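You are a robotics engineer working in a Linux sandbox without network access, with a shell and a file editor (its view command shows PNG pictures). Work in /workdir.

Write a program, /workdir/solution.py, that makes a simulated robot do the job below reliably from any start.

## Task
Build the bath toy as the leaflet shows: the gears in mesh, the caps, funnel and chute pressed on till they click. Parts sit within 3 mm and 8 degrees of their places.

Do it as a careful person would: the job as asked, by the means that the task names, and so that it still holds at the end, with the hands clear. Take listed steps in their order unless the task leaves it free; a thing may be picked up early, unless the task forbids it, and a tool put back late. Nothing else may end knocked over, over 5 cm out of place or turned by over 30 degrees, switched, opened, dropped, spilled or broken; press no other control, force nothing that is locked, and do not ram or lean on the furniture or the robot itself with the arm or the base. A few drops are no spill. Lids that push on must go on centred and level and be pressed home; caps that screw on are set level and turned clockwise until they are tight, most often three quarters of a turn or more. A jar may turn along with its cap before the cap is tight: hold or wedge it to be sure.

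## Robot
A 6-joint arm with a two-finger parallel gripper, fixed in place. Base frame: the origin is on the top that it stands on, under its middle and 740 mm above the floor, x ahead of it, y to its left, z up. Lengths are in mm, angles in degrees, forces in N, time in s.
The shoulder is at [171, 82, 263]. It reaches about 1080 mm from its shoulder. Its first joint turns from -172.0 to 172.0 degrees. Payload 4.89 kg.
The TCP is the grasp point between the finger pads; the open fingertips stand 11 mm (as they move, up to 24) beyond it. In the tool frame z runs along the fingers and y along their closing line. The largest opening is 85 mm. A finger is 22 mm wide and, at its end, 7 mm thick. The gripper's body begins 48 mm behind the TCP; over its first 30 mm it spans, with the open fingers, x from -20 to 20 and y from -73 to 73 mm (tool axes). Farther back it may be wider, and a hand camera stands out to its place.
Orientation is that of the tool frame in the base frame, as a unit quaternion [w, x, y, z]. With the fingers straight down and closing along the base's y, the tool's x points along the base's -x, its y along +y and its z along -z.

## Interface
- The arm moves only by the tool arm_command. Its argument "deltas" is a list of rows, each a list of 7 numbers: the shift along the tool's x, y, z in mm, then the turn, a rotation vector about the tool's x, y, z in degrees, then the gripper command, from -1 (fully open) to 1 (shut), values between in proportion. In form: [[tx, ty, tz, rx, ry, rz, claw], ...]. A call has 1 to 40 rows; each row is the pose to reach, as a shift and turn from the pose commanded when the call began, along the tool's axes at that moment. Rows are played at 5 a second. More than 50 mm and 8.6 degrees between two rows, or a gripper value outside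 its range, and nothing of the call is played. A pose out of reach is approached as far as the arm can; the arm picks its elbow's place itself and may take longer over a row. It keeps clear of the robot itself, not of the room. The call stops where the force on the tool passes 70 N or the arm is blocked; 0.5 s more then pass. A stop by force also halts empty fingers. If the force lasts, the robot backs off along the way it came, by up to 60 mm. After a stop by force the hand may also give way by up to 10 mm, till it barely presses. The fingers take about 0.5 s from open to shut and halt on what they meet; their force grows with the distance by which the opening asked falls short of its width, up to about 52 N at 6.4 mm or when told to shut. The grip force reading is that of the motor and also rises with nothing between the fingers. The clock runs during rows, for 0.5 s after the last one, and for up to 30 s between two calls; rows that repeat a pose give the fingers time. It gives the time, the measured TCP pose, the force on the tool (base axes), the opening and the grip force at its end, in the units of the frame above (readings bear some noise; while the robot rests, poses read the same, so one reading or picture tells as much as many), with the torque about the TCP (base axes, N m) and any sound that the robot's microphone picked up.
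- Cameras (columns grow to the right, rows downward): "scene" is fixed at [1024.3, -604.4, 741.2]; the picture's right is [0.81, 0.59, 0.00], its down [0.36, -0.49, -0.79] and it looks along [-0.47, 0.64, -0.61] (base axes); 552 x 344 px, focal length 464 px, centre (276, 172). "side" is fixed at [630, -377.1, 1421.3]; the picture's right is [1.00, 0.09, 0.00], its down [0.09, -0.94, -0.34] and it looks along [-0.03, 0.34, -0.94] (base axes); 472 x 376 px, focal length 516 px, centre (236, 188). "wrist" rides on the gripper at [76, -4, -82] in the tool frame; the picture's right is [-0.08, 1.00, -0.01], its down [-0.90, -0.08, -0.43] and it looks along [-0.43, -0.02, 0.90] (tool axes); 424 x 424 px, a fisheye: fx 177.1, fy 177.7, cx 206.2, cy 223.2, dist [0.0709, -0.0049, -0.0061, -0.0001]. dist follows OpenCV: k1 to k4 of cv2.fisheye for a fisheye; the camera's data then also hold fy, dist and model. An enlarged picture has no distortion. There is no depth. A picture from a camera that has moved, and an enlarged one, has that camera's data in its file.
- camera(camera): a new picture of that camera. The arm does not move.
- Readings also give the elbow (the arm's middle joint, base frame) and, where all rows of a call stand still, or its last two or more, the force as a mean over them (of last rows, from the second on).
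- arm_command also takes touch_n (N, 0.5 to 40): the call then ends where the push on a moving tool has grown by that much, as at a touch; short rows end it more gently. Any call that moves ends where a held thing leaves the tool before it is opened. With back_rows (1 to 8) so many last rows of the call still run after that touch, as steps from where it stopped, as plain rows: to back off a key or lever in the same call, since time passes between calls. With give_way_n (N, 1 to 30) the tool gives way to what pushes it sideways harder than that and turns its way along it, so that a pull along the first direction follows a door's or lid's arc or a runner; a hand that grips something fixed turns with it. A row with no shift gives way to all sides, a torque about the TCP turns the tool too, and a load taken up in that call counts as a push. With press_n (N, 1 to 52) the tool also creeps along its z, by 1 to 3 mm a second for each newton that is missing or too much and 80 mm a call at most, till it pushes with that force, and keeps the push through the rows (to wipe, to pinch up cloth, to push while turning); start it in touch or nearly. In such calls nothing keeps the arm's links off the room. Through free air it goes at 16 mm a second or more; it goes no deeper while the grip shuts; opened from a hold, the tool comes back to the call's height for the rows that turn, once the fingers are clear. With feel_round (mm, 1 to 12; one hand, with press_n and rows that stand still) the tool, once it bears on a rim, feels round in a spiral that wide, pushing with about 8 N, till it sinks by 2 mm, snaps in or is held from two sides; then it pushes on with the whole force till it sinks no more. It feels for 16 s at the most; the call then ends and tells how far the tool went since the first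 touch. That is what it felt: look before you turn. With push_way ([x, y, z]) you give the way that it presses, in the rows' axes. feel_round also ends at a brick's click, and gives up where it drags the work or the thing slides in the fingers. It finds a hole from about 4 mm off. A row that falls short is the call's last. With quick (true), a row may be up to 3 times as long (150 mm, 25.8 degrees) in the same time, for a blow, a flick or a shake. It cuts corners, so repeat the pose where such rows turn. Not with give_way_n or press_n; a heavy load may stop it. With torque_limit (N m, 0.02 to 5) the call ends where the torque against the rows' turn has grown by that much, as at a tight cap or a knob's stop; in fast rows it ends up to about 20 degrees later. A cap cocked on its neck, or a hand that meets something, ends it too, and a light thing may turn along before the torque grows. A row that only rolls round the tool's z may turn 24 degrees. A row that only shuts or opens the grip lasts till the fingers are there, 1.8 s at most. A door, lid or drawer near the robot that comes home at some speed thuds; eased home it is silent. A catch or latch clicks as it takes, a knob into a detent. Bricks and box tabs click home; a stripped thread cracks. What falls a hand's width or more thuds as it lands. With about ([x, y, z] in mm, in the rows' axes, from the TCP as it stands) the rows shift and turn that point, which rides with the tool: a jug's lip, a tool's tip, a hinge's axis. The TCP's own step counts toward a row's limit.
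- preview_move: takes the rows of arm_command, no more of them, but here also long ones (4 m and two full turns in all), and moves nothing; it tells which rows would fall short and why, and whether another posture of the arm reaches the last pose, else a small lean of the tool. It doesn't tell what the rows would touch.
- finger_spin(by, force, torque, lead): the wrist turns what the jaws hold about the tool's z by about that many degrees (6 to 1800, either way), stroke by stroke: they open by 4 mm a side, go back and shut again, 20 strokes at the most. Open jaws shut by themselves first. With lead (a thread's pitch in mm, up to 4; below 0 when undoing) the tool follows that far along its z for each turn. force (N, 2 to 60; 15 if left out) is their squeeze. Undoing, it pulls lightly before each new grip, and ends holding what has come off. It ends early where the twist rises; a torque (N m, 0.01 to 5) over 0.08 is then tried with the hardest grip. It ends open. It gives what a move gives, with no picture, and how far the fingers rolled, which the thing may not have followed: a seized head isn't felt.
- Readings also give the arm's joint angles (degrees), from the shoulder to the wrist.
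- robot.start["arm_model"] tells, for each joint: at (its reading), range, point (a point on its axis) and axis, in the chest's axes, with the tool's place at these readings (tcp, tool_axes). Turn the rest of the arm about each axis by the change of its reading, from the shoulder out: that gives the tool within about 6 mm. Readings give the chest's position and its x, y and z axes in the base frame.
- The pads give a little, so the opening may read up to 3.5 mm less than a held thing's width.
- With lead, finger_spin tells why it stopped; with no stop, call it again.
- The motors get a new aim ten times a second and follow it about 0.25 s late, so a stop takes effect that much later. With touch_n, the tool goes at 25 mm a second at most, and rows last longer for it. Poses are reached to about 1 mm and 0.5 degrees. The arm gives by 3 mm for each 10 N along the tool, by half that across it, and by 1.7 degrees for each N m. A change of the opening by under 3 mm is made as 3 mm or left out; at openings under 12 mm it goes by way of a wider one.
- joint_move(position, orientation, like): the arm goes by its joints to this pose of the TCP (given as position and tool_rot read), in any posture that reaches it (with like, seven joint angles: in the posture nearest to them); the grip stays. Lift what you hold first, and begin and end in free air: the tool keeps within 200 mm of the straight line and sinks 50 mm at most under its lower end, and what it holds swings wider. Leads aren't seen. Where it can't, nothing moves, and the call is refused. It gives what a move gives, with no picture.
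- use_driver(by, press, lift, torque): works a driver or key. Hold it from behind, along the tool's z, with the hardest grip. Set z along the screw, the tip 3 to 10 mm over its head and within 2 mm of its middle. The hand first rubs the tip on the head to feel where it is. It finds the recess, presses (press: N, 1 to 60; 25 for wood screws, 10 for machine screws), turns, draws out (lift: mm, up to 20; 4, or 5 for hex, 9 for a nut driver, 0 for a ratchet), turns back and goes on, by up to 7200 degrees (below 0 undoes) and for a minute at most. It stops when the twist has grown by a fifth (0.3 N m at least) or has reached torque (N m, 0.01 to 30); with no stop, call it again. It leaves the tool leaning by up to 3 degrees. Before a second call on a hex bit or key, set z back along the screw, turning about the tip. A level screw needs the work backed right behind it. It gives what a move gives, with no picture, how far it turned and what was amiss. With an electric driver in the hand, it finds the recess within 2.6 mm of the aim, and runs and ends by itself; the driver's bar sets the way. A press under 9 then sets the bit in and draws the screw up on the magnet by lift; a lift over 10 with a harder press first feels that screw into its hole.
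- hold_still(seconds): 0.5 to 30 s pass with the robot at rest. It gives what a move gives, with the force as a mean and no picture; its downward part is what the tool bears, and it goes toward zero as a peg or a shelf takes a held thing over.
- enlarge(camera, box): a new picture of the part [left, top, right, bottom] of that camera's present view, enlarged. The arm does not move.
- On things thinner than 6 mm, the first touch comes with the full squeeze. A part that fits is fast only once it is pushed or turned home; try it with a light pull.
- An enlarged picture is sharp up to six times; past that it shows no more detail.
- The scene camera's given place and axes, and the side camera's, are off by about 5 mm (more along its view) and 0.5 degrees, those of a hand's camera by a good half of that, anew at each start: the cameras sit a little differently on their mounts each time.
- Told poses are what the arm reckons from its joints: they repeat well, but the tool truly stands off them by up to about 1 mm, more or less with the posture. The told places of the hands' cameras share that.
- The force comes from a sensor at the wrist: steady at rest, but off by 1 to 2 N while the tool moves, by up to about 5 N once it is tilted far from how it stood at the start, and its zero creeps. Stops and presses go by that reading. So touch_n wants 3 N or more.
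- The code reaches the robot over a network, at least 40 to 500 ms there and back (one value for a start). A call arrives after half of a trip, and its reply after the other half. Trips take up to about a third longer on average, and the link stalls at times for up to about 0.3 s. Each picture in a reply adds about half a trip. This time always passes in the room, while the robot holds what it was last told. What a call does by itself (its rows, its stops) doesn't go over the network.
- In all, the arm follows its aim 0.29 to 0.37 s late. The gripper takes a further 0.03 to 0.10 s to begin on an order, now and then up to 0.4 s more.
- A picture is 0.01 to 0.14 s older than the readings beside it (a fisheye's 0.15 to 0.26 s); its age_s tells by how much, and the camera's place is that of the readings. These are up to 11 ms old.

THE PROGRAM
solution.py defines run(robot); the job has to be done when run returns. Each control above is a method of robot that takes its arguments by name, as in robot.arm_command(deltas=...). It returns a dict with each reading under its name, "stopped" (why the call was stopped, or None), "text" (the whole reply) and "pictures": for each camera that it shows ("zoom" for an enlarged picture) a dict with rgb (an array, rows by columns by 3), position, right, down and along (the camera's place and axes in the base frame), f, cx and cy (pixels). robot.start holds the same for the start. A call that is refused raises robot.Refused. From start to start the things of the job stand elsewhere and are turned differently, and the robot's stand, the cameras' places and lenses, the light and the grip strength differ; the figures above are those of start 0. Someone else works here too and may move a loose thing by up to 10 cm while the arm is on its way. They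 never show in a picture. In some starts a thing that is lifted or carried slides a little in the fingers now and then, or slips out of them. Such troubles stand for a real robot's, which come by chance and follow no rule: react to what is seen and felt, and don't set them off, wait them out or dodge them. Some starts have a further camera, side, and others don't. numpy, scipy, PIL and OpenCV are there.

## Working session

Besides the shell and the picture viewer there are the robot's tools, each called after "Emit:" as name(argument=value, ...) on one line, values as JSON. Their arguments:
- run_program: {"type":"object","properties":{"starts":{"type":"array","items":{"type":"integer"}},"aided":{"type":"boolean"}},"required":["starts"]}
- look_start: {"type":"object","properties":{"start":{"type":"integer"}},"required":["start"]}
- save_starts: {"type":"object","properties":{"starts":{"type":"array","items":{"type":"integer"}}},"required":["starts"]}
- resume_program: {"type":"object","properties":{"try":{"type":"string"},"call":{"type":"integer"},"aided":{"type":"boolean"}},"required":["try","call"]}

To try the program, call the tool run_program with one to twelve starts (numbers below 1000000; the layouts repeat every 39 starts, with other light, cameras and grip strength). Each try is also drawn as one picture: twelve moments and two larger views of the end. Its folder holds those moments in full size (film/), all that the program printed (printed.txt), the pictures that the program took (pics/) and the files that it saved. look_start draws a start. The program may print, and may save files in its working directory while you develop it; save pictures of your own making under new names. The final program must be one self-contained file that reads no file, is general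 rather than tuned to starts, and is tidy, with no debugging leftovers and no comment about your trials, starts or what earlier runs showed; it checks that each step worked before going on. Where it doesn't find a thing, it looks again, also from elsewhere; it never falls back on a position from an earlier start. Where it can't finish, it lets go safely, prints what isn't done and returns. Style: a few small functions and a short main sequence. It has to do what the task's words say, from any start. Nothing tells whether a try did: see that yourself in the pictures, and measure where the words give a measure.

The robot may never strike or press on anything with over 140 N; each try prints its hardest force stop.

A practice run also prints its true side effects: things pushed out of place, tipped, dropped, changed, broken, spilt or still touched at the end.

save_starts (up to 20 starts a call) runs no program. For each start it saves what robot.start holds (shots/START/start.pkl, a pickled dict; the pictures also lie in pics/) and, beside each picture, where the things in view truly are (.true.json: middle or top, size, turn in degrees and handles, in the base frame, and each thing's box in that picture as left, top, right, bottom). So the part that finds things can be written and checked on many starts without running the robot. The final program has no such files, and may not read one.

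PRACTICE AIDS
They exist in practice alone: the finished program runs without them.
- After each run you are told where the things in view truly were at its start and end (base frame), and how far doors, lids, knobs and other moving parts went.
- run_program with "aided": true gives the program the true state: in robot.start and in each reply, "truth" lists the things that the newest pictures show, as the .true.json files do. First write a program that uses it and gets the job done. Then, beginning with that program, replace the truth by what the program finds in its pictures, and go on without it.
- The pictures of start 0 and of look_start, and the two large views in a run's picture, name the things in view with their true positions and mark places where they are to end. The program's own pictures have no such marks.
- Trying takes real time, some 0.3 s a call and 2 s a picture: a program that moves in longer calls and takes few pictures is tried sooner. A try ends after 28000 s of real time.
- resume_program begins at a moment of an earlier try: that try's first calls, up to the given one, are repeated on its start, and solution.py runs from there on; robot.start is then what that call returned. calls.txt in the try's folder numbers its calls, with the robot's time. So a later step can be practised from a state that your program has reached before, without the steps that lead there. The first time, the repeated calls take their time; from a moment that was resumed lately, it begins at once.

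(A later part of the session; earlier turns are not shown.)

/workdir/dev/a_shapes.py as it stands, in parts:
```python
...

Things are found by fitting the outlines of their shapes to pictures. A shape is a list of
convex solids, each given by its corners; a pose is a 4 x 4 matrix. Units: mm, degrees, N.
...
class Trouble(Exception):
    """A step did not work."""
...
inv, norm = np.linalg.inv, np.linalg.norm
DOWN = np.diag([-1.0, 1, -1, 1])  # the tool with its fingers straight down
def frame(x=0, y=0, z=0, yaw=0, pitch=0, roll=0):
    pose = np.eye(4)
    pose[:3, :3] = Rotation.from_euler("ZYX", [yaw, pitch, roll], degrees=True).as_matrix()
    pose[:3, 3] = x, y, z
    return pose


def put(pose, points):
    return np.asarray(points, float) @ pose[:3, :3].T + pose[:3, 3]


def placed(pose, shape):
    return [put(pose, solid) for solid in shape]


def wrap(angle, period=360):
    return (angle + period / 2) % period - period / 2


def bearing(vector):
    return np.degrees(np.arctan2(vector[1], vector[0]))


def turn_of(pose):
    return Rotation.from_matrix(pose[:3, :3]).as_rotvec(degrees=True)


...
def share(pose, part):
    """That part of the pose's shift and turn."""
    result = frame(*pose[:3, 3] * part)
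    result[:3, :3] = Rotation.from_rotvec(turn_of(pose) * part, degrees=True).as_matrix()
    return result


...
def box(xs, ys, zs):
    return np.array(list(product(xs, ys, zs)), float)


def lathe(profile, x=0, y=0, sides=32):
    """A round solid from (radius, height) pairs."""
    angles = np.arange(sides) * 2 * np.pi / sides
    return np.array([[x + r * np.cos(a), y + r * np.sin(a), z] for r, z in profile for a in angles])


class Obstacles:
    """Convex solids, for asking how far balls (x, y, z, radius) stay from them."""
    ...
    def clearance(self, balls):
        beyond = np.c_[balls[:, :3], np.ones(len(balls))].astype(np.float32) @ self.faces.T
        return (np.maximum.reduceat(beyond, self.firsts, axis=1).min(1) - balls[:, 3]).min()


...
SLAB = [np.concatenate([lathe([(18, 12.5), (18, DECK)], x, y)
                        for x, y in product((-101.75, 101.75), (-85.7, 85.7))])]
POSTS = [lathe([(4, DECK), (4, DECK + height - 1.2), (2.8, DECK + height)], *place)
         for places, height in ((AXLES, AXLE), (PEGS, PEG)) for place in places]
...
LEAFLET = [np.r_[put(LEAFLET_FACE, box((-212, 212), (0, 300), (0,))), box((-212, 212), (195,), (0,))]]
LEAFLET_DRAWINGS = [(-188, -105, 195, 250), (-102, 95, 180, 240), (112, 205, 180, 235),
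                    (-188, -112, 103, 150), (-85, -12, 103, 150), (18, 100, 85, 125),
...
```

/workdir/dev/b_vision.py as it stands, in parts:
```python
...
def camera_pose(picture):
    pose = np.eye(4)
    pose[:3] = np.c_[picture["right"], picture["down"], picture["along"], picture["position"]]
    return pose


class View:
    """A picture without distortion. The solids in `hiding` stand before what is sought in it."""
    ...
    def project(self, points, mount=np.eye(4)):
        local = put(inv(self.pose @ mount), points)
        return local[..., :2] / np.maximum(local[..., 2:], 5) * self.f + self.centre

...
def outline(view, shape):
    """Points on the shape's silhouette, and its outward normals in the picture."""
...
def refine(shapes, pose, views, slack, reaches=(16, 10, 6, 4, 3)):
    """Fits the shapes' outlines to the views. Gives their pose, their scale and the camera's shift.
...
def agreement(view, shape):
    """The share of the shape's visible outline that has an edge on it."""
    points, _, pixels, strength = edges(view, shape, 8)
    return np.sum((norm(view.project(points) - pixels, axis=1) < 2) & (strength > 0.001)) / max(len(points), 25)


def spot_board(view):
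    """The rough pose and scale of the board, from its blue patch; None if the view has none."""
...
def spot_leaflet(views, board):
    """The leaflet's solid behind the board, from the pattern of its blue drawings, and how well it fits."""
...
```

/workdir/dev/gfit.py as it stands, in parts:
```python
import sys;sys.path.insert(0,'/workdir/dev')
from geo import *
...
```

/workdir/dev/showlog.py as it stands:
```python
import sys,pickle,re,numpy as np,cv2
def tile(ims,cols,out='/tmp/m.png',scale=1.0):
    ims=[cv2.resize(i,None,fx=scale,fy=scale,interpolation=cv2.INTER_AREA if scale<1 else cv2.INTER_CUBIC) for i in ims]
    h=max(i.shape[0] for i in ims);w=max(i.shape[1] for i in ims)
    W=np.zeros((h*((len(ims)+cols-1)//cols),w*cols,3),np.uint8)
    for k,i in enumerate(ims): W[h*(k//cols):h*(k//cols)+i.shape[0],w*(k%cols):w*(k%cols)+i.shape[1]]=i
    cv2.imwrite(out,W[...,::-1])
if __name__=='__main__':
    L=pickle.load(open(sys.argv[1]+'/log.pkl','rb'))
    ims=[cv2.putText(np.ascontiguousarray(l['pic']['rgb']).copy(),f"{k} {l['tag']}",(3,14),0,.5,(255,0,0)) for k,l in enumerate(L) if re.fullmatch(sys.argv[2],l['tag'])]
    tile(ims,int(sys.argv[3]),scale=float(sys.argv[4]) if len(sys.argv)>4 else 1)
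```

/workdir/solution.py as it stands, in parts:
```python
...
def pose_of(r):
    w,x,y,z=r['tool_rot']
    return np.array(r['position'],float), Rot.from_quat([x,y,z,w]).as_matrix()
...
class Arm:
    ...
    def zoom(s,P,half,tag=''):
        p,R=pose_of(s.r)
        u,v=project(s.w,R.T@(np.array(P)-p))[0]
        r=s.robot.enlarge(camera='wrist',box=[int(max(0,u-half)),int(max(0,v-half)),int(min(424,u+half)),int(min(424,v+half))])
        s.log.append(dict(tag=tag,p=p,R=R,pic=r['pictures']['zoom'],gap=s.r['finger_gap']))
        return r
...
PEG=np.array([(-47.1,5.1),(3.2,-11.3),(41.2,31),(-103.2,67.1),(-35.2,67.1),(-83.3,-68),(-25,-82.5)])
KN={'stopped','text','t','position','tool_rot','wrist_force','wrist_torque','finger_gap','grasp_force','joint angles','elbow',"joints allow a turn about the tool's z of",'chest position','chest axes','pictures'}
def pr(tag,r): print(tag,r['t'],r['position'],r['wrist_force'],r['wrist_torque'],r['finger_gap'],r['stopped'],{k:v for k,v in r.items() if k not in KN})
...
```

View /tmp/m.png

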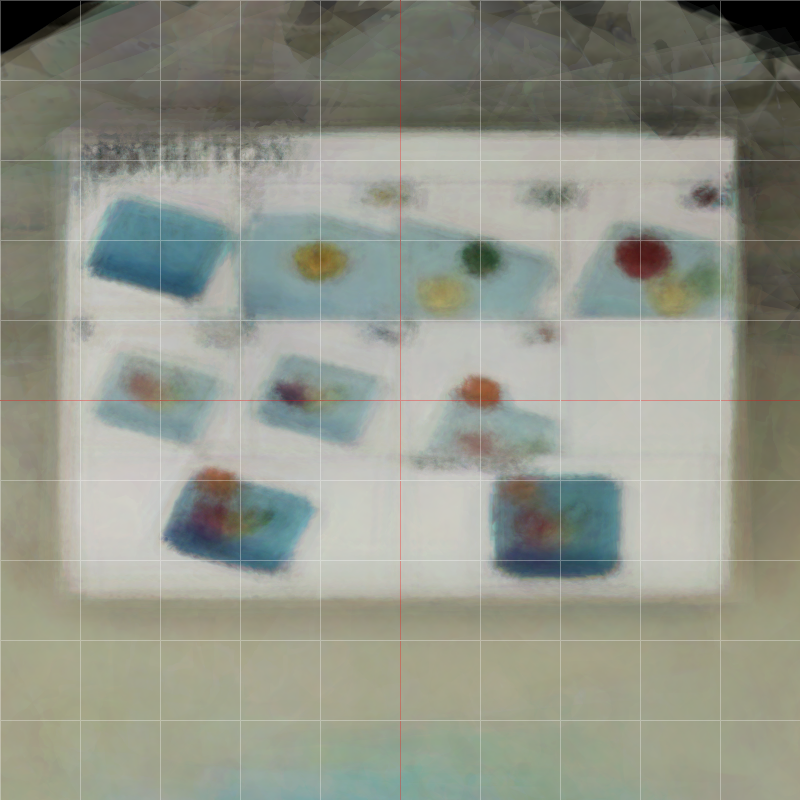

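```bash
cd /workdir; python3 - <<'E'
import re
s=open('dev/a_shapes.py').read()
i=s.index('LEAFLET_DRAWINGS');j=s.index('HUB =')
s=s[:i]+'''LEAFLET_DRAWINGS = [(-190, -108, 192, 245), (-98, 92, 175, 230), (118, 205, 175, 228),
                    (-186, -116, 102, 148), (-85, -15, 102, 148), (22, 98, 88, 118),
                    (-142, -58, 20, 75), (57, 138, 14, 77)]  # left, right, bottom, top

'''+s[j:]
open('dev/a_shapes.py','w').write(s)
E
cat > dev/c_arm.py <<'E'

# ---------------------------------------------------------------- the robot

ROBOT_STAND = [box((-120, 150), (-215, 130), (72, 100)), lathe([(112, -15), (112, 72)], sides=16),
               lathe([(76, 100), (62, 330)], 60, 0, sides=16), lathe([(32, 100), (32, 900)], -85, -165, sides=8)]


def fingertip(gap):
    """How far the fingertips stand beyond the TCP at that opening."""
    return np.sqrt(57 ** 2 - (gap / 2 - 5) ** 2) - 32.5


def hand_shape(gap):
    """Pads, fingers, knuckles and links of both sides, and the palm, in the tool frame."""
    y, z = gap / 2, fingertip(gap)
    side = [box((-11, 11), (y, y + 7), (z - 38, z)), box((-11, 11), (y + 7, y + 14), (z - 42, z - 6)),
            np.r_[box((-19, 19), (y, y + 28), (z - 38,)), box((-20, 20), (5, 62 + y / 4), (-80,))]]
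    return side + [s * [1, -1, 1] for s in side] + [box((-38, 38), (-40, 40), (-75, -50))]


def hand_balls(gap, lens):
    """Balls that fill the hand and its camera, in the tool frame."""
    y, z = gap / 2, fingertip(gap)
    side = [(x, y + 3.5, z - 3.5 - up, 3.5) for x in (-7.5, -2.5, 2.5, 7.5) for up in range(0, 36, 5)]
    side += [(x, y + 10.5, z - 10 - up, 3.5) for x in (-7.5, -2.5, 2.5, 7.5) for up in range(0, 31, 5)]
    side += [(x, *place, 10) for x in (-10, 0, 10) for place in
             ((y + 9, z - 47), (y + 22, z - 52), (35 + 0.6 * y, -50), (52 + y / 4, -70), (50 + y / 4, -90))]
    body = [(0, 0, -up, 40) for up in range(85, 210, 20)] + [(-40, 0, -75, 26), (-40, 0, -105, 26)]
    return np.r_[side, np.array(side) * [1, -1, 1, 1], body, [(*(lens + [5, 0, -11]), 25)]]


class Arm:
    """Kinematics, plain moves, the grip and the hand camera."""

    def __init__(self, robot):
        self.robot, self.reading, self.claw, self.sounds = robot, robot.start, -1.0, ""
        self.model = {key: np.array(value, float) for key, value in robot.start["arm_model"].items()}
        self.lens = robot.start["pictures"]["wrist"]
        self.camera = inv(self.pose) @ camera_pose(self.lens)
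        self.mount = np.eye(4)  # from the camera's told pose to its true one

    @property
    def pose(self):
        pose = frame(*self.reading["position"])
        pose[:3, :3] = Rotation.from_quat(np.roll(self.reading["tool_rot"], -1)).as_matrix()
        return pose

    @property
    def gap(self):
        return self.reading["finger_gap"]

    def chain(self, angles):
        """The joints' places and axes, and the tool's pose."""
        model, moved, places, axes = self.model, frame(*self.reading["chest position"]), [], []
        for point, axis, angle in zip(model["point"], model["axis"], np.radians(angles - model["at"])):
            places.append(put(moved, point))
            axes.append(moved[:3, :3] @ axis)
            turn = moved[:3, :3] @ cv2.Rodrigues(axis * angle)[0]
            moved[:3] = np.c_[turn, places[-1] - turn @ point]
        moved[:3] = np.c_[moved[:3, :3] @ model["tool_axes"].T, put(moved, model["tcp"])]
        return np.array(places), np.array(axes), moved

    def solve(self, pose):
        """The joint angles, elbow up, for a pose; None if it is out of easy reach."""
        outward = bearing(put(pose, [0, 0, -240]) - self.model["point"][0]) - 20
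        angles = np.array([outward, 30, 0, 105, 135, 90, wrap(outward - bearing(pose[:, 1]) + 90)])
        for _ in range(16):
            places, axes, tool = self.chain(angles)
            miss = np.r_[pose[:3, 3] - tool[:3, 3], 300 * cv2.Rodrigues(pose[:3, :3] @ tool[:3, :3].T)[0][:, 0]]
            if norm(miss) < 0.3:
                angles[6] = wrap(angles[6])
                low, high = self.model["range"].T + [[4, 4, 0, 12, 4, 195, 6], [-4, -4, 0, -2, -4, -15, -6]]
                return angles if np.all((low <= angles) & (angles <= high)) else None
            slopes = np.c_[np.cross(axes, tool[:3, 3] - places), 300 * axes]
            step = np.degrees(slopes @ np.linalg.solve(slopes.T @ slopes + np.eye(6), miss))
            angles = angles + step / max(1, abs(step).max() / 25)
        return None

    def balls(self, angles, gap, load=()):
        """Balls that fill the forearm, the wrist, the hand and its load (points in the tool frame)."""
        places, _, tool = self.chain(angles)
        links = np.concatenate([np.linspace(a, b, count) for a, b, count in (
            (places[3], places[4], 10), (places[4], places[5], 4), (places[5], put(tool, [0, 0, -242]), 4))])
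        hand = np.r_[hand_balls(gap, self.camera[:3, 3]), np.c_[np.reshape(load, (-1, 3)), np.zeros(len(load))]]
        return np.r_[np.c_[links, np.full(len(links), 58)], np.c_[put(tool, hand[:, :3]), hand[:, 3]]]

    def rows(self, poses):
        here = inv(self.pose)
        return [np.r_[(here @ pose)[:3, 3], turn_of(here @ pose), self.claw].tolist() for pose in poses]

    def reaches(self, poses):
        reply = self.robot.preview_move(deltas=self.rows(poses))
        print("preview", reply["text"])
        return True

    def play(self, poses, **options):
        """Goes through the poses; tells whether it got to the end."""
        for first in range(0, len(poses), 20):
            self.reading = self.robot.arm_command(deltas=self.rows(poses[first:first + 20]), **options)
            self.sounds += str(self.reading.get("heard", ""))
            if self.reading["stopped"]:
                return False
        return True

    def line(self, goal, step=25, **options):
        """Goes straight to the goal, `step` mm a row."""
        here = self.pose
        way = inv(here) @ goal
        count = int(max(norm(way[:3, 3]) / step, norm(turn_of(way)) / 6)) + 1
        return self.play([here @ share(way, (k + 1) / count) for k in range(count)], **options)

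    def rise(self, height, step=15):
        return self.line(frame(z=height) @ self.pose, step)

    def settle(self, goal, point=(0, 0, 20), within=0.5):
        """Corrects the pose till that point of the tool is where the goal puts it."""
        for _ in range(4):
            miss = put(goal, point) - put(self.pose, point)
            askew = norm(turn_of(inv(self.pose) @ goal)) > 0.7
            if norm(miss * [1, 1, 0.5]) < within and not askew:
                return
            self.line(goal if askew else frame(*miss) @ self.pose, 10)

    def jaws(self, gap):
        self.claw = float(np.clip(1 - gap / 42.5, -1, 1))
        self.play([self.pose] * 3)

    def zoom(self, point, radius, hiding=()):
        """A view from the hand camera of the ball round that point."""
        lens, local = self.lens, put(inv(self.pose @ self.camera), point)
        off_axis = np.arctan2(norm(local[:2]), local[2])
        middle = local[:2] / norm(local[:2]) * off_axis * (1 + lens["dist"][0] * off_axis ** 2)
        middle = middle * lens["f"] + [lens["cx"], lens["cy"]]
        half = max(30, lens["f"] * np.arctan(radius / norm(local)) * (1 + 0.3 * off_axis ** 2))
        size = np.array(lens["rgb"].shape[1::-1])
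        middle = np.clip(middle, half, size - half)
        self.robot.hold_still(seconds=0.5)
        reply = self.robot.enlarge(camera="wrist", box=np.r_[middle - half, middle + half].astype(int).tolist())
        hand = [solid + 2 * np.sign(solid - solid.mean(0)) for solid in hand_shape(self.gap)]
        return View(reply["pictures"]["zoom"], self.mount, placed(self.pose, hand) + list(hiding))

E
cat > dev/e4.py <<'E'

class Bench:
    """What is known of the table: the board, the leaflet and the parts."""

    def __init__(self, board, scale):
        self.board, self.scale = board, scale
        self.leaflet, self.built, self.loose = [], [], []

    def on_board(self, shape):
        return placed(self.board, [solid * self.scale for solid in shape])

    def obstacles(self, more=()):
        room = [box((-2000, 2000), (-2000, 2000), (-100, 0)), box((-2000, 2000), (485, 900), (0, 2000))]
        return Obstacles(placed(self.board, room) + ROBOT_STAND + self.on_board(SLAB + POSTS)
                         + self.leaflet + self.built + list(more))


def raised(arm, angles, height):
    """A posture like this one with the TCP at least that high, drawn toward the middle of the reach."""
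    pose = arm.chain(angles)[2]
    if pose[2, 3] >= height:
        return angles
    outward = pose[:2, 3] - arm.model["point"][0, :2]
    for part in (0, 0.1, 0.2, 0.35, 0.5):
        result = arm.solve(frame(*outward * part * (550 / norm(outward) - 1), height - pose[2, 3]) @ pose)
        if result is not None and abs(result[6] - angles[6]) < 90:
            return result
    return angles


def route(arm, obstacles, goal, load=()):
    """The lowest clear way to the goal, as a list of poses; None if there is none."""
    start, end = np.array(arm.reading["joint angles"]), arm.solve(goal)
    if end is None:
        return None
    room = min([25] + [obstacles.clearance(arm.balls(q, arm.gap, load)) - 2 for q in (start, end)])
    for height in (0, 110, 150, 200, 260, 320, 390):
        corners, postures = [start, raised(arm, start, height), raised(arm, end, height), end], []
        for a, b in zip(corners, corners[1:]):
            probes = [arm.chain(q)[2] for q in np.linspace(a, b, 9)]
            pace = max(max(norm(p[:3, 3] - q[:3, 3]) / 40, norm(turn_of(inv(p) @ q)) / 6.5) for p, q in zip(probes, probes[1:]))
            postures += list(np.linspace(a, b, int(8 * pace + 1.99))[1:])
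        halfway = [(a + b) / 2 for a, b in zip([start] + postures, postures)]
        if all(obstacles.clearance(arm.balls(q, arm.gap, load)) > room for q in postures + halfway):
            return [arm.chain(q)[2] for q in postures]
    return None


def travel(arm, obstacles, goal, load=()):
    way = route(arm, obstacles, goal, load)
    if way is None:
        raise Trouble("no clear way")
    if not arm.play(way):
        raise Trouble("stopped on the way: " + arm.reading["stopped"])


def go_look(arm, obstacles, point, distance, yaw=None, slant=10, pitch=0):
    """Brings the camera to that distance from the point, as near to the wished direction as it can."""
    yaw = bearing(arm.pose[:, 1]) - 90 if yaw is None else yaw
    options = product((0, 25, -25, 50, -50, 80, -80, 115, -115, 150, -150, 180), (0, 12, -12, 24, -24), (0, -15, 15, -30), (0, 70, 150))
    for turn, aside, lean, back in sorted(options, key=lambda o: abs(o[0]) / 4 + abs(o[1]) + 1.5 * abs(o[2]) + o[3] / 3):
        if not -16 < slant + aside < 36:
            continue
        pose = frame(*point, yaw + turn, pitch + lean) @ DOWN
        sight = put(frame(pitch=-slant - aside), [0, 0, distance + back])
        pose = pose @ frame(*(-sight - arm.camera[:3, 3]))
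        angles = arm.solve(pose)
        if angles is not None and obstacles.clearance(arm.balls(angles, arm.gap)) > 22:
            way = route(arm, obstacles, pose)
            if way is not None:
                if not arm.play(way):
                    raise Trouble("stopped on the way: " + arm.reading["stopped"])
                print("look", np.round(point), turn, aside, lean, back, "miss", (arm.pose - pose)[:3, 3].round())
                return
    raise Trouble("no place to look from")


def run(robot):
    import pickle, time
    arm = Arm(robot)
    fixed = [View(p) for name, p in robot.start["pictures"].items() if name != "wrist"]
    bench = Bench(*spot_board(fixed[0]))
    bench.leaflet, q = spot_leaflet(fixed, bench.board)
    views = []
    out = bearing(bench.board[:, 3])
    for k, (turn, distance, slant, pitch) in enumerate(((0, 360, 15, 0), (-75, 250, 22, -15), (-150, 200, 20, 0), (-60, 190, 10, 12), (20, 190, 25, 0), (100, 220, 20, -10))):
        middle = put(bench.board, [-25, 0, 30])
        go_look(arm, bench.obstacles(), middle, distance, out + turn, slant, pitch)
        robot.tag = 'cal'
        views.append(arm.zoom(middle, 170 if k == 0 else 105))
        if k == 0:
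            bench.board, bench.scale = spot_board(views[0])
        if k in (0, 2, 5):
            shapes = [[s * bench.scale for s in shape] for shape in (SLAB, POSTS)]
            bench.board, sc, mount = refine(shapes, bench.board, views, [10, 10, 10, 5, 0, 0, .05, 3, 3, 4, .4, .4, .4])
            bench.scale *= sc
            print('cal', bench.board[:3, 3].round(2), bearing(bench.board[:, 0]).round(2), round(bench.scale, 4), mount[:3, 3].round(2), turn_of(mount).round(2))
    arm.mount = mount
    for v in views:
        v.pose = v.pose @ mount
    print([round(agreement(v, bench.on_board(POSTS)), 2) for v in views], [round(agreement(v, bench.on_board(SLAB)), 2) for v in views])
    robot.extra.update(board=bench.board, scale=bench.scale, mount=mount, leaflet=bench.leaflet)
    for x, y in ((0, 130), (-320, 130), (-320, -170), (0, -170), (320, -170), (320, 130)):
        p = put(bench.board, [x, y, 0])
        try:
            go_look(arm, bench.obstacles(), p, 400, bearing(p), 10, 5)
        except Trouble as e:
            print('TROUBLE', e); continue
        robot.tag = 'survey'
        arm.zoom(p, 210)
        if x == 0 and y > 0:
            robot.tag = 'leaf'
            arm.zoom(bench.leaflet[0].mean(0), 240)
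    things = robot.start['truth']
    things = things['things'] if isinstance(things, dict) else things
    robot.extra['things'] = things
    for t in sorted(things, key=lambda t: bearing(put(inv(bench.board), t['centre']))):
        if t['name'] == 'leaflet': continue
        try:
            go_look(arm, bench.obstacles(), t['centre'], 215)
        except Trouble as e:
            print('TROUBLE', e); continue
        robot.tag = 'wide ' + t['name']
        if t['name'] == 'hub cap': arm.zoom(t['centre'], 125)
        robot.tag = 'near ' + t['name']
        arm.zoom(t['centre'], t['size'][0] / 2 + 18)
E
cat > dev/z_wrap.py <<'E'


import pickle as _pickle, time as _time, sys as _sys, io as _io, builtins as _b
_run = run
_KN={'stopped','text','t','position','tool_rot','wrist_force','wrist_torque','finger_gap','grasp_force','joint angles','elbow',"joints allow a turn about the tool's z of",'chest position','chest axes','pictures','mean force','truth'}
class _Proxy:
    def __init__(s, robot, out):
        s.robot, s.start, s.Refused, s.log, s.tag, s.extra, s.out = robot, robot.start, robot.Refused, [], '', {}, out
    def __getattr__(s, name):
        def f(**kw):
            st=[];fr=_sys._getframe(1)
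            while fr and fr.f_code.co_name!='run': st.append(fr.f_code.co_name);fr=fr.f_back
            try: r = getattr(s.robot, name)(**kw)
            except s.Refused as e:
                s.out.write(f'REFUSED {name} {e}\n');s.log.append(dict(name=name,kw=kw,r=None,err=str(e),tag=s.tag,stack=st));raise
            s.log.append(dict(name=name, kw=kw, r=r, tag=s.tag, stack=st))
            if name=='arm_command' or r.get('heard'):
                s.out.write(f"    #{len(s.log)} t{r['t']} {'<'.join(st[:3])} n{len(kw.get('deltas',[]))} { {k:v for k,v in kw.items() if k!='deltas'} or ''} p{r['position']} f{r['wrist_force']} g{r['finger_gap']} {(r['stopped'] or '')[:70]} { {k:v for k,v in r.items() if k not in _KN and not k.startswith('stopped')} or ''}\n")
            elif name=='enlarge': s.out.write(f"    #{len(s.log)} pic {'<'.join(st[1:3])}\n")
            return r
        return f
def run(robot):
    global print
    out=_io.StringIO();p = _Proxy(robot,out);t=_time.process_time()
    print=lambda *a,**k:_b.print(*a,file=out)
    try: _run(p)
    finally:
        _pickle.dump(dict(start=robot.start, log=p.log, **p.extra), open('log.pkl', 'wb'))
        open('trace.txt','w').write(out.getvalue())
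        _b.print('\n'.join(l[:150] for l in out.getvalue().splitlines() if l.startswith(('TROUBLE','REFUSED','Not done','The bath')))[-900:],'cpu',round(_time.process_time()-t))
E
cat dev/a_shapes.py dev/b_vision.py dev/c_arm.py dev/e4.py dev/z_wrap.py > solution.py; df -h /workdir | tail -1
```

```text
/dev/vda        252G  1.6G   80G   2% /
```

Emit:
run_program(starts=[0,28], aided=true)

```text
start 0: the program ran to its end; ended at 101 s after 69 calls; force stops 0; side effects: none; picture: runs/007_start0/film.png
truly, at the start (base frame, mm): paddle wheel middle [960.0, 80.0, 17.0], turned 166.0 degrees; large gear middle [724.0, 70.0, 17.0], turned 147.0 degrees; small gear middle [434.0, -98.0, 17.0], turned 122.0 degrees; hub cap middle [235.0, 299.0, 8.0], turned -19.0 degrees; hub cap middle [880.0, 45.0, 8.0], turned 155.0 degrees; hub cap middle [867.0, 170.0, 8.0], turned 54.0 degrees; toy funnel middle [339.0, 229.0, 15.0], turned -44.0 degrees; water chute middle [186.0, 48.0, 14.0], turned -107.0 degrees
truly, at the end (base frame, mm): paddle wheel middle [960.0, 80.0, 17.0], turned 166.0 degrees; large gear middle [724.0, 70.0, 17.0], turned 147.0 degrees; small gear middle [434.0, -98.0, 17.0], turned 122.0 degrees; hub cap middle [235.0, 299.0, 8.0], turned -19.0 degrees; hub cap middle [880.0, 45.0, 8.0], turned 155.0 degrees; hub cap middle [867.0, 170.0, 8.0], turned 54.0 degrees; toy funnel middle [339.0, 229.0, 15.0], turned -44.0 degrees; water chute middle [186.0, 48.0, 14.0], turned -107.0 degrees; leaflet middle [720.0, 440.0, 134.0], turned -9.0 degrees
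 cpu 2

start 28: the program ran to its end; ended at 109 s after 69 calls; force stops 0; side effects: none; picture: runs/007_start28/film.png
truly, at the start (base frame, mm): paddle wheel middle [156.0, -391.0, 17.0], turned 115.0 degrees; large gear middle [662.0, -76.0, 17.0], turned 26.0 degrees; small gear middle [335.0, -260.0, 17.0], turned -57.0 degrees; hub cap middle [651.0, -329.0, 7.0], turned -12.0 degrees; hub cap middle [177.0, -285.0, 7.0], turned 151.0 degrees; hub cap middle [189.0, -50.0, 7.0], turned 150.0 degrees; toy funnel middle [768.0, -460.0, 15.0], turned -110.0 degrees; water chute middle [668.0, -265.0, 14.0], turned 176.0 degrees; leaflet middle [430.0, -572.0, 134.0], turned -180.0 degrees
truly, at the end (base frame, mm): paddle wheel middle [156.0, -391.0, 17.0], turned 115.0 degrees; large gear middle [662.0, -76.0, 17.0], turned 26.0 degrees; small gear middle [335.0, -260.0, 17.0], turned -57.0 degrees; hub cap middle [651.0, -329.0, 7.0], turned -12.0 degrees; hub cap middle [177.0, -285.0, 7.0], turned 151.0 degrees; hub cap middle [189.0, -50.0, 7.0], turned 150.0 degrees; toy funnel middle [768.0, -460.0, 15.0], turned -110.0 degrees; water chute middle [668.0, -265.0, 14.0], turned 176.0 degrees; leaflet middle [430.0, -572.0, 134.0], turned -180.0 degrees
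 cpu 2
```

```bash
cd /workdir; for d in $(ls -d runs/* | tail -2); do echo $d; grep -v '^    #' $d/trace.txt; done
```

```text
runs/007_start0
look [557. 133.  25.] 0 0 0 0 miss [-1.  0. -0.]
cal [590.35 115.49  -4.72] -12.7 1.0191 [ 0.21 -0.06  0.01] [-0.09 -0.36 -0.09]
look [566. 121.  25.] 0 0 0 0 miss [1. 0. 0.]
look [566. 121.  25.] 0 0 0 0 miss [ 0. -0.  1.]
cal [590.47 119.28  -1.55] -12.59 1.0086 [ 2.31 -0.19  1.7 ] [-0.31 -0.11 -0.15]
look [566. 125.  28.] 0 0 0 0 miss [-0.  1. -0.]
look [566. 125.  28.] 0 0 0 0 miss [-1. -0. -1.]
look [566. 125.  28.] 0 0 0 0 miss [ 0. -0.  0.]
cal [589.89 119.45  -1.14] -12.34 1.0058 [0.89 1.02 1.7 ] [-0.1   0.14 -0.29]
[np.float64(0.98), np.float64(0.95), np.float64(0.95), np.float64(0.98), np.float64(1.0), np.float64(0.99)] [np.float64(1.0), np.float64(1.0), np.float64(0.89), np.float64(0.92), np.float64(1.0), np.float64(1.0)]
look [618. 246.  -1.] 0 0 0 0 miss [-0. -0.  0.]
look [305. 315.  -1.] 0 0 0 0 miss [-1. -1. -1.]
look [241.  22.  -1.] 0 0 0 0 miss [1. 1. 1.]
look [554. -47.  -1.] 0 0 0 0 miss [ 1. -1. -1.]
look [ 866. -115.   -1.] 25 0 0 0 miss [-2. -0.  1.]
look [930. 178.  -1.] 0 12 0 0 miss [ 0.  0. -0.]
look [186.  48.  14.] 0 -12 15 0 miss [-0. -0.  1.]
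look [434. -98.  17.] 0 0 0 0 miss [ 1. -0.  1.]
look [724.  70.  17.] 0 0 0 0 miss [-1.  2.  0.]
look [880.  45.   8.] 0 0 0 0 miss [ 0.  0. -0.]
look [960.  80.  17.] 0 12 0 0 miss [-0. -0.  1.]
look [867. 170.   8.] 0 0 0 0 miss [ 1. -0. -0.]
look [235. 299.   8.] 0 0 0 0 miss [-1. -2.  2.]
look [339. 229.  15.] 0 0 0 0 miss [-0. -0.  0.]
runs/007_start28
look [ 503. -255.   25.] 0 0 0 0 miss [-0.  0.  0.]
cal [ 483.5  -252.75   -4.1 ] -179.48 1.0954 [-0.08  0.34  0.5 ] [-0.12  0.8   0.06]
look [ 509. -253.   26.] 0 0 0 0 miss [-0.  1.  0.]
look [ 509. -253.   26.] 0 0 0 0 miss [-0. -0.  0.]
cal [ 480.01 -254.64   -4.47] 178.37 1.0779 [ 5.8  -3.64  6.04] [-0.15 -1.13  1.45]
look [ 505. -255.   26.] 0 0 0 0 miss [ 0. -0. -0.]
look [ 505. -255.   26.] 0 0 0 0 miss [0. 0. 1.]
look [ 505. -255.   26.] 0 0 0 0 miss [-0. -0.  0.]
cal [ 480.21 -254.25   -0.73] 179.96 1.0787 [ 1.3  -1.45  2.4 ] [-0.09  0.01  0.28]
[np.float64(0.94), np.float64(0.99), np.float64(0.98), np.float64(0.95), np.float64(0.99), np.float64(0.83)] [np.float64(1.0), np.float64(1.0), np.float64(1.0), np.float64(0.99), np.float64(0.99), np.float64(0.8)]
look [ 480. -384.   -1.] 0 0 0 0 miss [ 0. -0. -1.]
look [ 800. -384.   -1.] 0 12 0 0 miss [0. 0. 0.]
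look [800. -84.  -1.] 0 0 0 0 miss [-2.  1. -1.]
look [480. -84.  -1.] 0 0 0 0 miss [-0. -0.  1.]
look [160. -84.  -1.] 0 0 0 0 miss [ 2. -1.  4.]
look [ 160. -384.   -1.] 0 0 0 0 miss [ 1. -0.  0.]
look [662. -76.  17.] 0 0 0 0 miss [-0. -0. -2.]
look [189. -50.   7.] 0 -12 15 0 miss [ 1. -1. -3.]
look [ 335. -260.   17.] 0 0 0 0 miss [1. 0. 0.]
look [ 177. -285.    7.] 0 0 0 0 miss [-0.  1. -0.]
look [ 156. -391.   17.] 0 0 0 0 miss [-0. -1.  0.]
look [ 768. -460.   15.] 0 0 0 0 miss [ 0. -1. -1.]
look [ 651. -329.    7.] 0 0 0 0 miss [ 0.  0. -0.]
look [ 668. -265.   14.] 0 0 0 0 miss [ 0. -1.  0.]
```

```bash
cd /workdir; python3 - <<'E'
s=open('dev/e4.py').read()
i=s.index("    for k, (turn, distance");j=s.index("    arm.mount = mount")
s=s[:i]+'''    for k, (turn, aside, distance, slant, pitch) in enumerate(((0, 0, 360, 15, 0), (-140, 70, 230, -5, 0), (-140, -60, 190, 25, 0), (-50, -70, 230, -5, -12), (-50, 60, 190, 25, 0), (40, 70, 230, -5, 0), (40, -60, 190, 25, 12), (130, -70, 230, -5, 0), (130, 60, 190, 25, 0))):
        middle = put(bench.board, [-25, 0, 30])
        go_look(arm, bench.obstacles(), put(frame(*middle, out + turn), [0, aside, 0]), distance, out + turn, slant, pitch)
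        robot.tag = 'cal'
        views.append(arm.zoom(middle, 170 if k == 0 else 105))
        if k == 0:
            bench.board, bench.scale = spot_board(views[0])
        if k in (0, 4, 8):
            shapes = [[s * bench.scale for s in shape] for shape in (SLAB, POSTS)]
            bench.board, sc, mount = refine(shapes, bench.board, views, [10, 10, 10, 5, 0, 0, .05, 3, 3, 4, .4, .4, .4])
            bench.scale *= sc
            print('cal', bench.board[:3, 3].round(2), bearing(bench.board[:, 0]).round(2), round(bench.scale, 4), mount[:3, 3].round(2), turn_of(mount).round(2))
'''+s[j:]
s=s.replace('print("look", np.round(point), turn, aside, lean, back, "miss", (arm.pose - pose)[:3, 3].round())','print("    # look", np.round(point), turn, aside, lean, back)')
s=s.replace("print([round(agreement(v, bench.on_board(POSTS)), 2) for v in views], [round(agreement(v, bench.on_board(SLAB)), 2) for v in views])","print(np.round([agreement(v, bench.on_board(POSTS)) for v in views],2))")
open('dev/e4.py','w').write(s)
E
cat dev/a_shapes.py dev/b_vision.py dev/c_arm.py dev/e4.py dev/z_wrap.py > solution.py
```

```text
(no output)
```

Emit:
run_program(starts=[0,1,18,21,24,32], aided=true)

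```text
start 0: the program ran to its end; ended at 112 s after 79 calls; force stops 0; side effects: none; picture: runs/008_start0/film.png
truly, at the start (base frame, mm): paddle wheel middle [960.0, 80.0, 17.0], turned 166.0 degrees; large gear middle [724.0, 70.0, 17.0], turned 147.0 degrees; small gear middle [434.0, -98.0, 17.0], turned 122.0 degrees; hub cap middle [235.0, 299.0, 8.0], turned -19.0 degrees; hub cap middle [880.0, 45.0, 8.0], turned 155.0 degrees; hub cap middle [867.0, 170.0, 8.0], turned 54.0 degrees; toy funnel middle [339.0, 229.0, 15.0], turned -44.0 degrees; water chute middle [186.0, 48.0, 14.0], turned -107.0 degrees
truly, at the end (base frame, mm): paddle wheel middle [960.0, 80.0, 17.0], turned 166.0 degrees; large gear middle [724.0, 70.0, 17.0], turned 147.0 degrees; small gear middle [434.0, -98.0, 17.0], turned 122.0 degrees; hub cap middle [235.0, 299.0, 8.0], turned -19.0 degrees; hub cap middle [880.0, 45.0, 8.0], turned 155.0 degrees; hub cap middle [867.0, 170.0, 8.0], turned 54.0 degrees; toy funnel middle [339.0, 229.0, 15.0], turned -44.0 degrees; water chute middle [186.0, 48.0, 14.0], turned -107.0 degrees; leaflet middle [720.0, 440.0, 134.0], turned -9.0 degrees
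 cpu 2

start 1: the program ran to its end; ended at 138 s after 81 calls; force stops 0; side effects: none; picture: runs/008_start1/film.png
truly, at the start (base frame, mm): paddle wheel middle [592.0, 38.0, 8.0], turned 106.0 degrees; large gear middle [976.0, -79.0, 8.0], turned -102.0 degrees; small gear middle [247.0, -382.0, 8.0], turned 114.0 degrees; hub cap middle [928.0, -150.0, -1.0], turned -179.0 degrees; hub cap middle [388.0, -119.0, -1.0], turned 163.0 degrees; hub cap middle [314.0, -260.0, -1.0], turned -77.0 degrees; toy funnel middle [871.0, -69.0, 6.0], turned -7.0 degrees; water chute middle [315.0, -150.0, 5.0], turned -53.0 degrees
truly, at the end (base frame, mm): paddle wheel middle [592.0, 38.0, 8.0], turned 106.0 degrees; large gear middle [976.0, -79.0, 8.0], turned -102.0 degrees; small gear middle [247.0, -382.0, 8.0], turned 114.0 degrees; hub cap middle [928.0, -150.0, -1.0], turned -179.0 degrees; hub cap middle [388.0, -119.0, -1.0], turned 163.0 degrees; hub cap middle [314.0, -260.0, -1.0], turned -77.0 degrees; toy funnel middle [871.0, -69.0, 6.0], turned -7.0 degrees; water chute middle [315.0, -150.0, 5.0], turned -53.0 degrees; leaflet middle [589.0, -351.0, 114.0], turned -170.0 degrees
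 cpu 3

start 18: the program ran to its end; ended at 113 s after 79 calls; force stops 0; side effects: none; picture: runs/008_start18/film.png
truly, at the start (base frame, mm): paddle wheel middle [888.0, -426.0, 8.0], turned 53.0 degrees; large gear middle [725.0, -218.0, 8.0], turned 92.0 degrees; small gear middle [408.0, -210.0, 8.0], turned 64.0 degrees; hub cap middle [827.0, -282.0, -1.0], turned -80.0 degrees; hub cap middle [590.0, -132.0, -1.0], turned -73.0 degrees; hub cap middle [459.0, -397.0, -1.0], turned 136.0 degrees; toy funnel middle [721.0, -356.0, 6.0], turned 68.0 degrees; water chute middle [378.0, -135.0, 5.0], turned -26.0 degrees
truly, at the end (base frame, mm): paddle wheel middle [888.0, -426.0, 8.0], turned 53.0 degrees; large gear middle [725.0, -218.0, 8.0], turned 92.0 degrees; small gear middle [408.0, -210.0, 8.0], turned 64.0 degrees; hub cap middle [827.0, -282.0, -1.0], turned -80.0 degrees; hub cap middle [590.0, -132.0, -1.0], turned -73.0 degrees; hub cap middle [459.0, -397.0, -1.0], turned 136.0 degrees; toy funnel middle [721.0, -356.0, 6.0], turned 68.0 degrees; water chute middle [378.0, -135.0, 5.0], turned -26.0 degrees
 cpu 2

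start 21: the program ran to its end; ended at 120 s after 80 calls; force stops 0; side effects: none; picture: runs/008_start21/film.png
truly, at the start (base frame, mm): paddle wheel middle [798.0, -270.0, 7.0], turned -161.0 degrees; large gear middle [426.0, -311.0, 7.0], turned 51.0 degrees; small gear middle [457.0, -181.0, 7.0], turned 104.0 degrees; hub cap middle [912.0, -256.0, -2.0], turned 135.0 degrees; hub cap middle [260.0, -312.0, -2.0], turned -119.0 degrees; hub cap middle [550.0, -327.0, -2.0], turned -79.0 degrees; toy funnel middle [527.0, -22.0, 5.0], turned 124.0 degrees; water chute middle [931.0, -56.0, 4.0], turned 162.0 degrees
truly, at the end (base frame, mm): paddle wheel middle [798.0, -270.0, 7.0], turned -161.0 degrees; large gear middle [426.0, -311.0, 7.0], turned 51.0 degrees; small gear middle [457.0, -181.0, 7.0], turned 104.0 degrees; hub cap middle [912.0, -256.0, -2.0], turned 135.0 degrees; hub cap middle [260.0, -312.0, -2.0], turned -119.0 degrees; hub cap middle [550.0, -327.0, -2.0], turned -79.0 degrees; toy funnel middle [527.0, -22.0, 5.0], turned 124.0 degrees; water chute middle [931.0, -56.0, 4.0], turned 162.0 degrees; leaflet middle [583.0, -488.0, 125.0], turned -168.0 degrees
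 cpu 2

start 24: the program ran to its end; ended at 120 s after 77 calls; force stops 0; side effects: none; picture: runs/008_start24/film.png
truly, at the start (base frame, mm): paddle wheel middle [275.0, -793.0, 13.0], turned 107.0 degrees; large gear middle [369.0, -706.0, 13.0], turned -71.0 degrees; small gear middle [297.0, -340.0, 13.0], turned 109.0 degrees; hub cap middle [273.0, -700.0, 4.0], turned 138.0 degrees; hub cap middle [414.0, -511.0, 4.0], turned 114.0 degrees; hub cap middle [94.0, -488.0, 4.0], turned 17.0 degrees; toy funnel middle [193.0, -894.0, 11.0], turned -88.0 degrees; water chute middle [456.0, -375.0, 10.0], turned -132.0 degrees; leaflet middle [-56.0, -487.0, 136.0], turned 95.0 degrees
truly, at the end (base frame, mm): paddle wheel middle [275.0, -793.0, 13.0], turned 107.0 degrees; large gear middle [369.0, -706.0, 13.0], turned -71.0 degrees; small gear middle [297.0, -340.0, 13.0], turned 109.0 degrees; hub cap middle [273.0, -700.0, 4.0], turned 138.0 degrees; hub cap middle [414.0, -511.0, 4.0], turned 114.0 degrees; hub cap middle [94.0, -488.0, 4.0], turned 17.0 degrees; toy funnel middle [193.0, -894.0, 11.0], turned -88.0 degrees; water chute middle [456.0, -375.0, 10.0], turned -132.0 degrees
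TROUBLE stopped on the way: stopped in row 11: the arm was blocked; the commanded pose is now the measured one cpu 2

start 32: the program ran to its end; ended at 116 s after 78 calls; force stops 0; side effects: none; picture: runs/008_start32/film.png
truly, at the start (base frame, mm): paddle wheel middle [414.0, -869.0, 14.0], turned -42.0 degrees; large gear middle [143.0, -402.0, 14.0], turned 9.0 degrees; small gear middle [251.0, -771.0, 14.0], turned -99.0 degrees; hub cap middle [543.0, -488.0, 5.0], turned 33.0 degrees; hub cap middle [368.0, -67.0, 5.0], turned 135.0 degrees; hub cap middle [262.0, -311.0, 5.0], turned -106.0 degrees; toy funnel middle [503.0, -317.0, 12.0], turned -6.0 degrees; water chute middle [178.0, -498.0, 11.0], turned -10.0 degrees; leaflet middle [-2.0, -527.0, 121.0], turned 105.0 degrees
truly, at the end (base frame, mm): paddle wheel middle [414.0, -869.0, 14.0], turned -42.0 degrees; large gear middle [143.0, -402.0, 14.0], turned 9.0 degrees; small gear middle [251.0, -771.0, 14.0], turned -99.0 degrees; hub cap middle [543.0, -488.0, 5.0], turned 33.0 degrees; hub cap middle [368.0, -67.0, 5.0], turned 135.0 degrees; hub cap middle [262.0, -311.0, 5.0], turned -106.0 degrees; toy funnel middle [503.0, -317.0, 12.0], turned -6.0 degrees; water chute middle [178.0, -498.0, 11.0], turned -10.0 degrees; leaflet middle [-2.0, -527.0, 121.0], turned 105.0 degrees
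TROUBLE stopped on the way: stopped in row 11: the arm was blocked; the commanded pose is now the measured one cpu 2
```

```bash
cd /workdir; for d in runs/008*; do echo $d; grep -v '^    #' $d/trace.txt; done
```

```text
runs/008_start0
cal [590.44 115.6   -4.69] -12.72 1.0192 [ 0.22 -0.06  0.01] [-0.1  -0.37 -0.09]
cal [589.92 119.37   1.02] -12.69 1.0036 [1.46 2.25 0.21] [-0.04 -0.01 -0.  ]
cal [589.92 119.37  -0.96] -12.57 1.0033 [0.99 1.17 1.93] [-0.08  0.09 -0.08]
[0.98 0.99 0.97 1.   0.94 0.94 0.95 0.79 0.99]
runs/008_start1
cal [ 566.41 -133.7    -5.04] -169.47 0.9545 [-0.36 -0.02 -0.05] [0.02 0.85 0.05]
cal [ 566.89 -137.75  -12.74] -169.75 0.9683 [0.74 1.12 2.84] [0.25 0.05 0.01]
cal [ 566.9  -137.78  -10.39] -169.86 0.9663 [1.25 1.95 1.22] [ 0.21 -0.06  0.12]
[0.94 0.8  1.   0.87 1.   1.   0.79 1.   0.73]
runs/008_start18
cal [ 538.2  -234.67   -5.27] 179.48 0.9323 [-0.45 -0.15 -0.17] [-0.36  1.33  0.06]
cal [ 538.67 -241.28  -11.21] 178.91 0.9354 [-0.39  2.17  6.22] [-0.    0.37  0.15]
cal [ 538.67 -241.33  -10.35] 178.86 0.9346 [-0.12  2.31  5.56] [-0.08  0.29  0.19]
[0.89 0.72 0.99 0.79 1.   0.99 0.85 1.   0.62]
runs/008_start21
cal [ 598.83 -170.41   -5.03] -169.73 0.9445 [-0.33 -0.02 -0.04] [-0.01  0.73  0.08]
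cal [ 595.09 -176.21  -11.5 ] -169.8 0.9628 [-2.33 -0.69 -2.56] [ 0.27  0.12 -0.21]
cal [ 595.1  -176.3   -11.13] -169.86 0.9626 [-2.02 -0.41 -2.63] [ 0.3   0.06 -0.18]
[0.95 0.86 0.98 0.88 0.99 1.   0.79 1.   0.68]
runs/008_start24
cal [ 283.12 -545.13   -4.19] 93.01 0.9306 [-0.06 -0.31 -0.07] [-0.59  0.07  0.03]
cal [ 284.55 -544.36   -4.53] 92.72 0.9327 [ 2.25  3.6  -1.14] [-0.03 -0.11  0.18]
cal [ 284.48 -544.34   -4.29] 92.72 0.9329 [ 2.1   3.58 -1.49] [-0.06 -0.09  0.19]
[0.72 0.96 0.99 0.78 0.98 1.   1.   1.   0.92]
TROUBLE stopped on the way: stopped in row 11: the arm was blocked; the commanded pose is now the measured one
runs/008_start32
cal [ 332.85 -455.68   -3.87] 97.14 1.031 [-0.02 -0.42 -0.11] [-0.95 -0.11 -0.04]
cal [ 332.18 -451.55   -4.57] 97.06 1.0472 [ 1.08  1.55 -6.7 ] [-0.31  0.02 -0.03]
cal [ 332.21 -451.55   -4.72] 97.1 1.0459 [ 1.17  1.38 -6.32] [-0.32  0.   -0.08]
[0.86 0.99 0.97 0.85 0.96 1.   0.98 1.   0.98]
TROUBLE stopped on the way: stopped in row 11: the arm was blocked; the commanded pose is now the measured one
```

```bash
cd /workdir; for s in 24 32; do grep -B3 -A1 'blocked' runs/008_start$s/trace.txt | head -5; done; cat > dev/ld.py <<'E'
import sys,pickle,time,glob;sys.path.insert(0,'/workdir/dev')
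from showlog import tile
exec(''.join(open(f).read() for f in sorted(glob.glob('/workdir/dev/[a-y]_*.py'))))
np.set_printoptions(suppress=True,precision=2,linewidth=200)
def load(r): return pickle.load(open(f'/workdir/runs/{r}/log.pkl','rb'))
def shots(D):
    last=D['start']
    for k,c in enumerate(D['log']):
        r=c['r']
        if not r: continue
        if 'position' in r: last=r
        if 'zoom' in r['pictures']:
            a=Arm.__new__(Arm);a.reading=last
            hand=[s+2*np.sign(s-s.mean(0)) for s in hand_shape(a.gap)]
            v=View(r['pictures']['zoom'],D.get('mount',np.eye(4)),placed(a.pose,hand));v.rgb=np.ascontiguousarray(r['pictures']['zoom']['rgb']);v.tag=c['tag'];v.k=k+1;v.tool=a.pose;v.stack=c['stack'];v.gap=a.gap
            yield v
def draw(v,*shapes,text=''):
    im=v.rgb.copy()
    cv2.drawContours(im,cv2.findContours((~v.free).astype(np.uint8),1,1)[0],-1,(255,0,255))
    for sh in shapes:
        for u in v.project(outline(v,sh)[0]): cv2.circle(im,tuple(np.round(u).astype(int).tolist()),0,(255,255,255))
    return cv2.putText(im,text or str(v.k),(3,14),0,.5,(255,0,0))
E
python3 - <<'E'
exec(open('/workdir/dev/ld.py').read())
for s in (24,32):
    D=load(f'008_start{s}')
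    for k,c in enumerate(D['log']):
        if c['r']['stopped']: print(c['r']['text'][:700], D['log'][k-2]['r'].get('joint angles'),D['log'][k-1]['r'].get('joint angles'))
D=load('008_start18');V=list(shots(D));sh=lambda S:placed(D['board'],[s*D['scale'] for s in S])
tile([draw(v,sh(POSTS),sh(SLAB),D['leaflet']) for v in [V[k] for k in (1,8,9,10,11,12,14,15)]],4)
E
```

```text
    #44 t73.7 play<go_look n9  p[471.0, -233.1, 309.6] f[1.0, -0.3, -0.3] g85.2  
    # look [ 439. -217.   -4.] 0 0 0 0
    #46 pic 
    #47 t78.4 play<go_look n11  p[215.5, -282.6, 317.0] f[0.4, 0.1, 0.0] g85.2 stopped in row 11: the arm was blocked; the commanded pose is now the  {'the upper arm leant on something, up to 30 N': '', 'stops so far': 1}
TROUBLE stopped on the way: stopped in row 11: the arm was blocked; the commanded pose is now the measured one
    #44 t71.6 play<go_look n9  p[491.2, -124.9, 306.7] f[0.2, -0.1, -0.1] g85.2  
    # look [ 461. -113.   -5.] 0 0 0 0
    #46 pic 
    #47 t76.1 play<go_look n12  p[243.9, -197.0, 325.1] f[0.0, 0.2, -0.1] g85.2 stopped in row 11: the arm was blocked; the commanded pose is now the  {'the upper arm leant on something, up to 36 N': '', 'stops so far': 1}
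TROUBLE stopped on the way: stopped in row 11: the arm was blocked; the commanded pose is now the measured one
t: 78.4
position: [215.5, -282.6, 317.0]
tool_rot: [-0.037, 0.429, 0.902, 0.024]
wrist_force: [0.4, 0.1, 0.0]
wrist_torque: [-0.01, 0.04, -0.01]
finger_gap: 85.2
grasp_force: 0.1
joint angles: [-84.0, -22.8, 0.0, 125.9, 98.5, 92.1, -33.0]
elbow: [50.1, 164.8, 654.9]
joints allow a turn about the tool's z of: [200.0, -140.0]
the upper arm leant on something, up to 30 N
chest position: [0.1, 0.0, 263.1]
chest axes: [[1.0, 0.0, 0.0001], [0.0, 1.0, 0.0002], [-0.0001, -0.0002, 1.0]]
stops so far: 1
stopped in row 11: the arm was blocked; the commanded pose is now the measured one [-45.3, 0.7, 0.0, 108.5, 104.5, 91.5, -18.8] None
t: 76.1
position: [243.9, -197.0, 325.1]
tool_rot: [-0.041, 0.3, 0.953, 0.016]
wrist_force: [0.0, 0.2, -0.1]
wrist_torque: [-0.02, 0.02, -0.01]
finger_gap: 85.2
grasp_force: 0.0
joint angles: [-73.9, -32.9, 0.0, 129.7, 92.6, 92.8, -38.8]
elbow: [2.9, 224.0, 620.1]
joints allow a turn about the tool's z of: [210.0, -130.0]
the upper arm leant on something, up to 36 N
chest position: [-0.0, -0.2, 262.8]
chest axes: [[1.0, 0.0, 0.0001], [0.0, 1.0, 0.0002], [-0.0001, -0.0002, 1.0]]
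stops so far: 1
stopped in row 11: the arm was blocked; the commanded pose is now the measured one [-32.5, -2.4, 0.0, 112.1, 105.0, 91.9, -18.5] None
```

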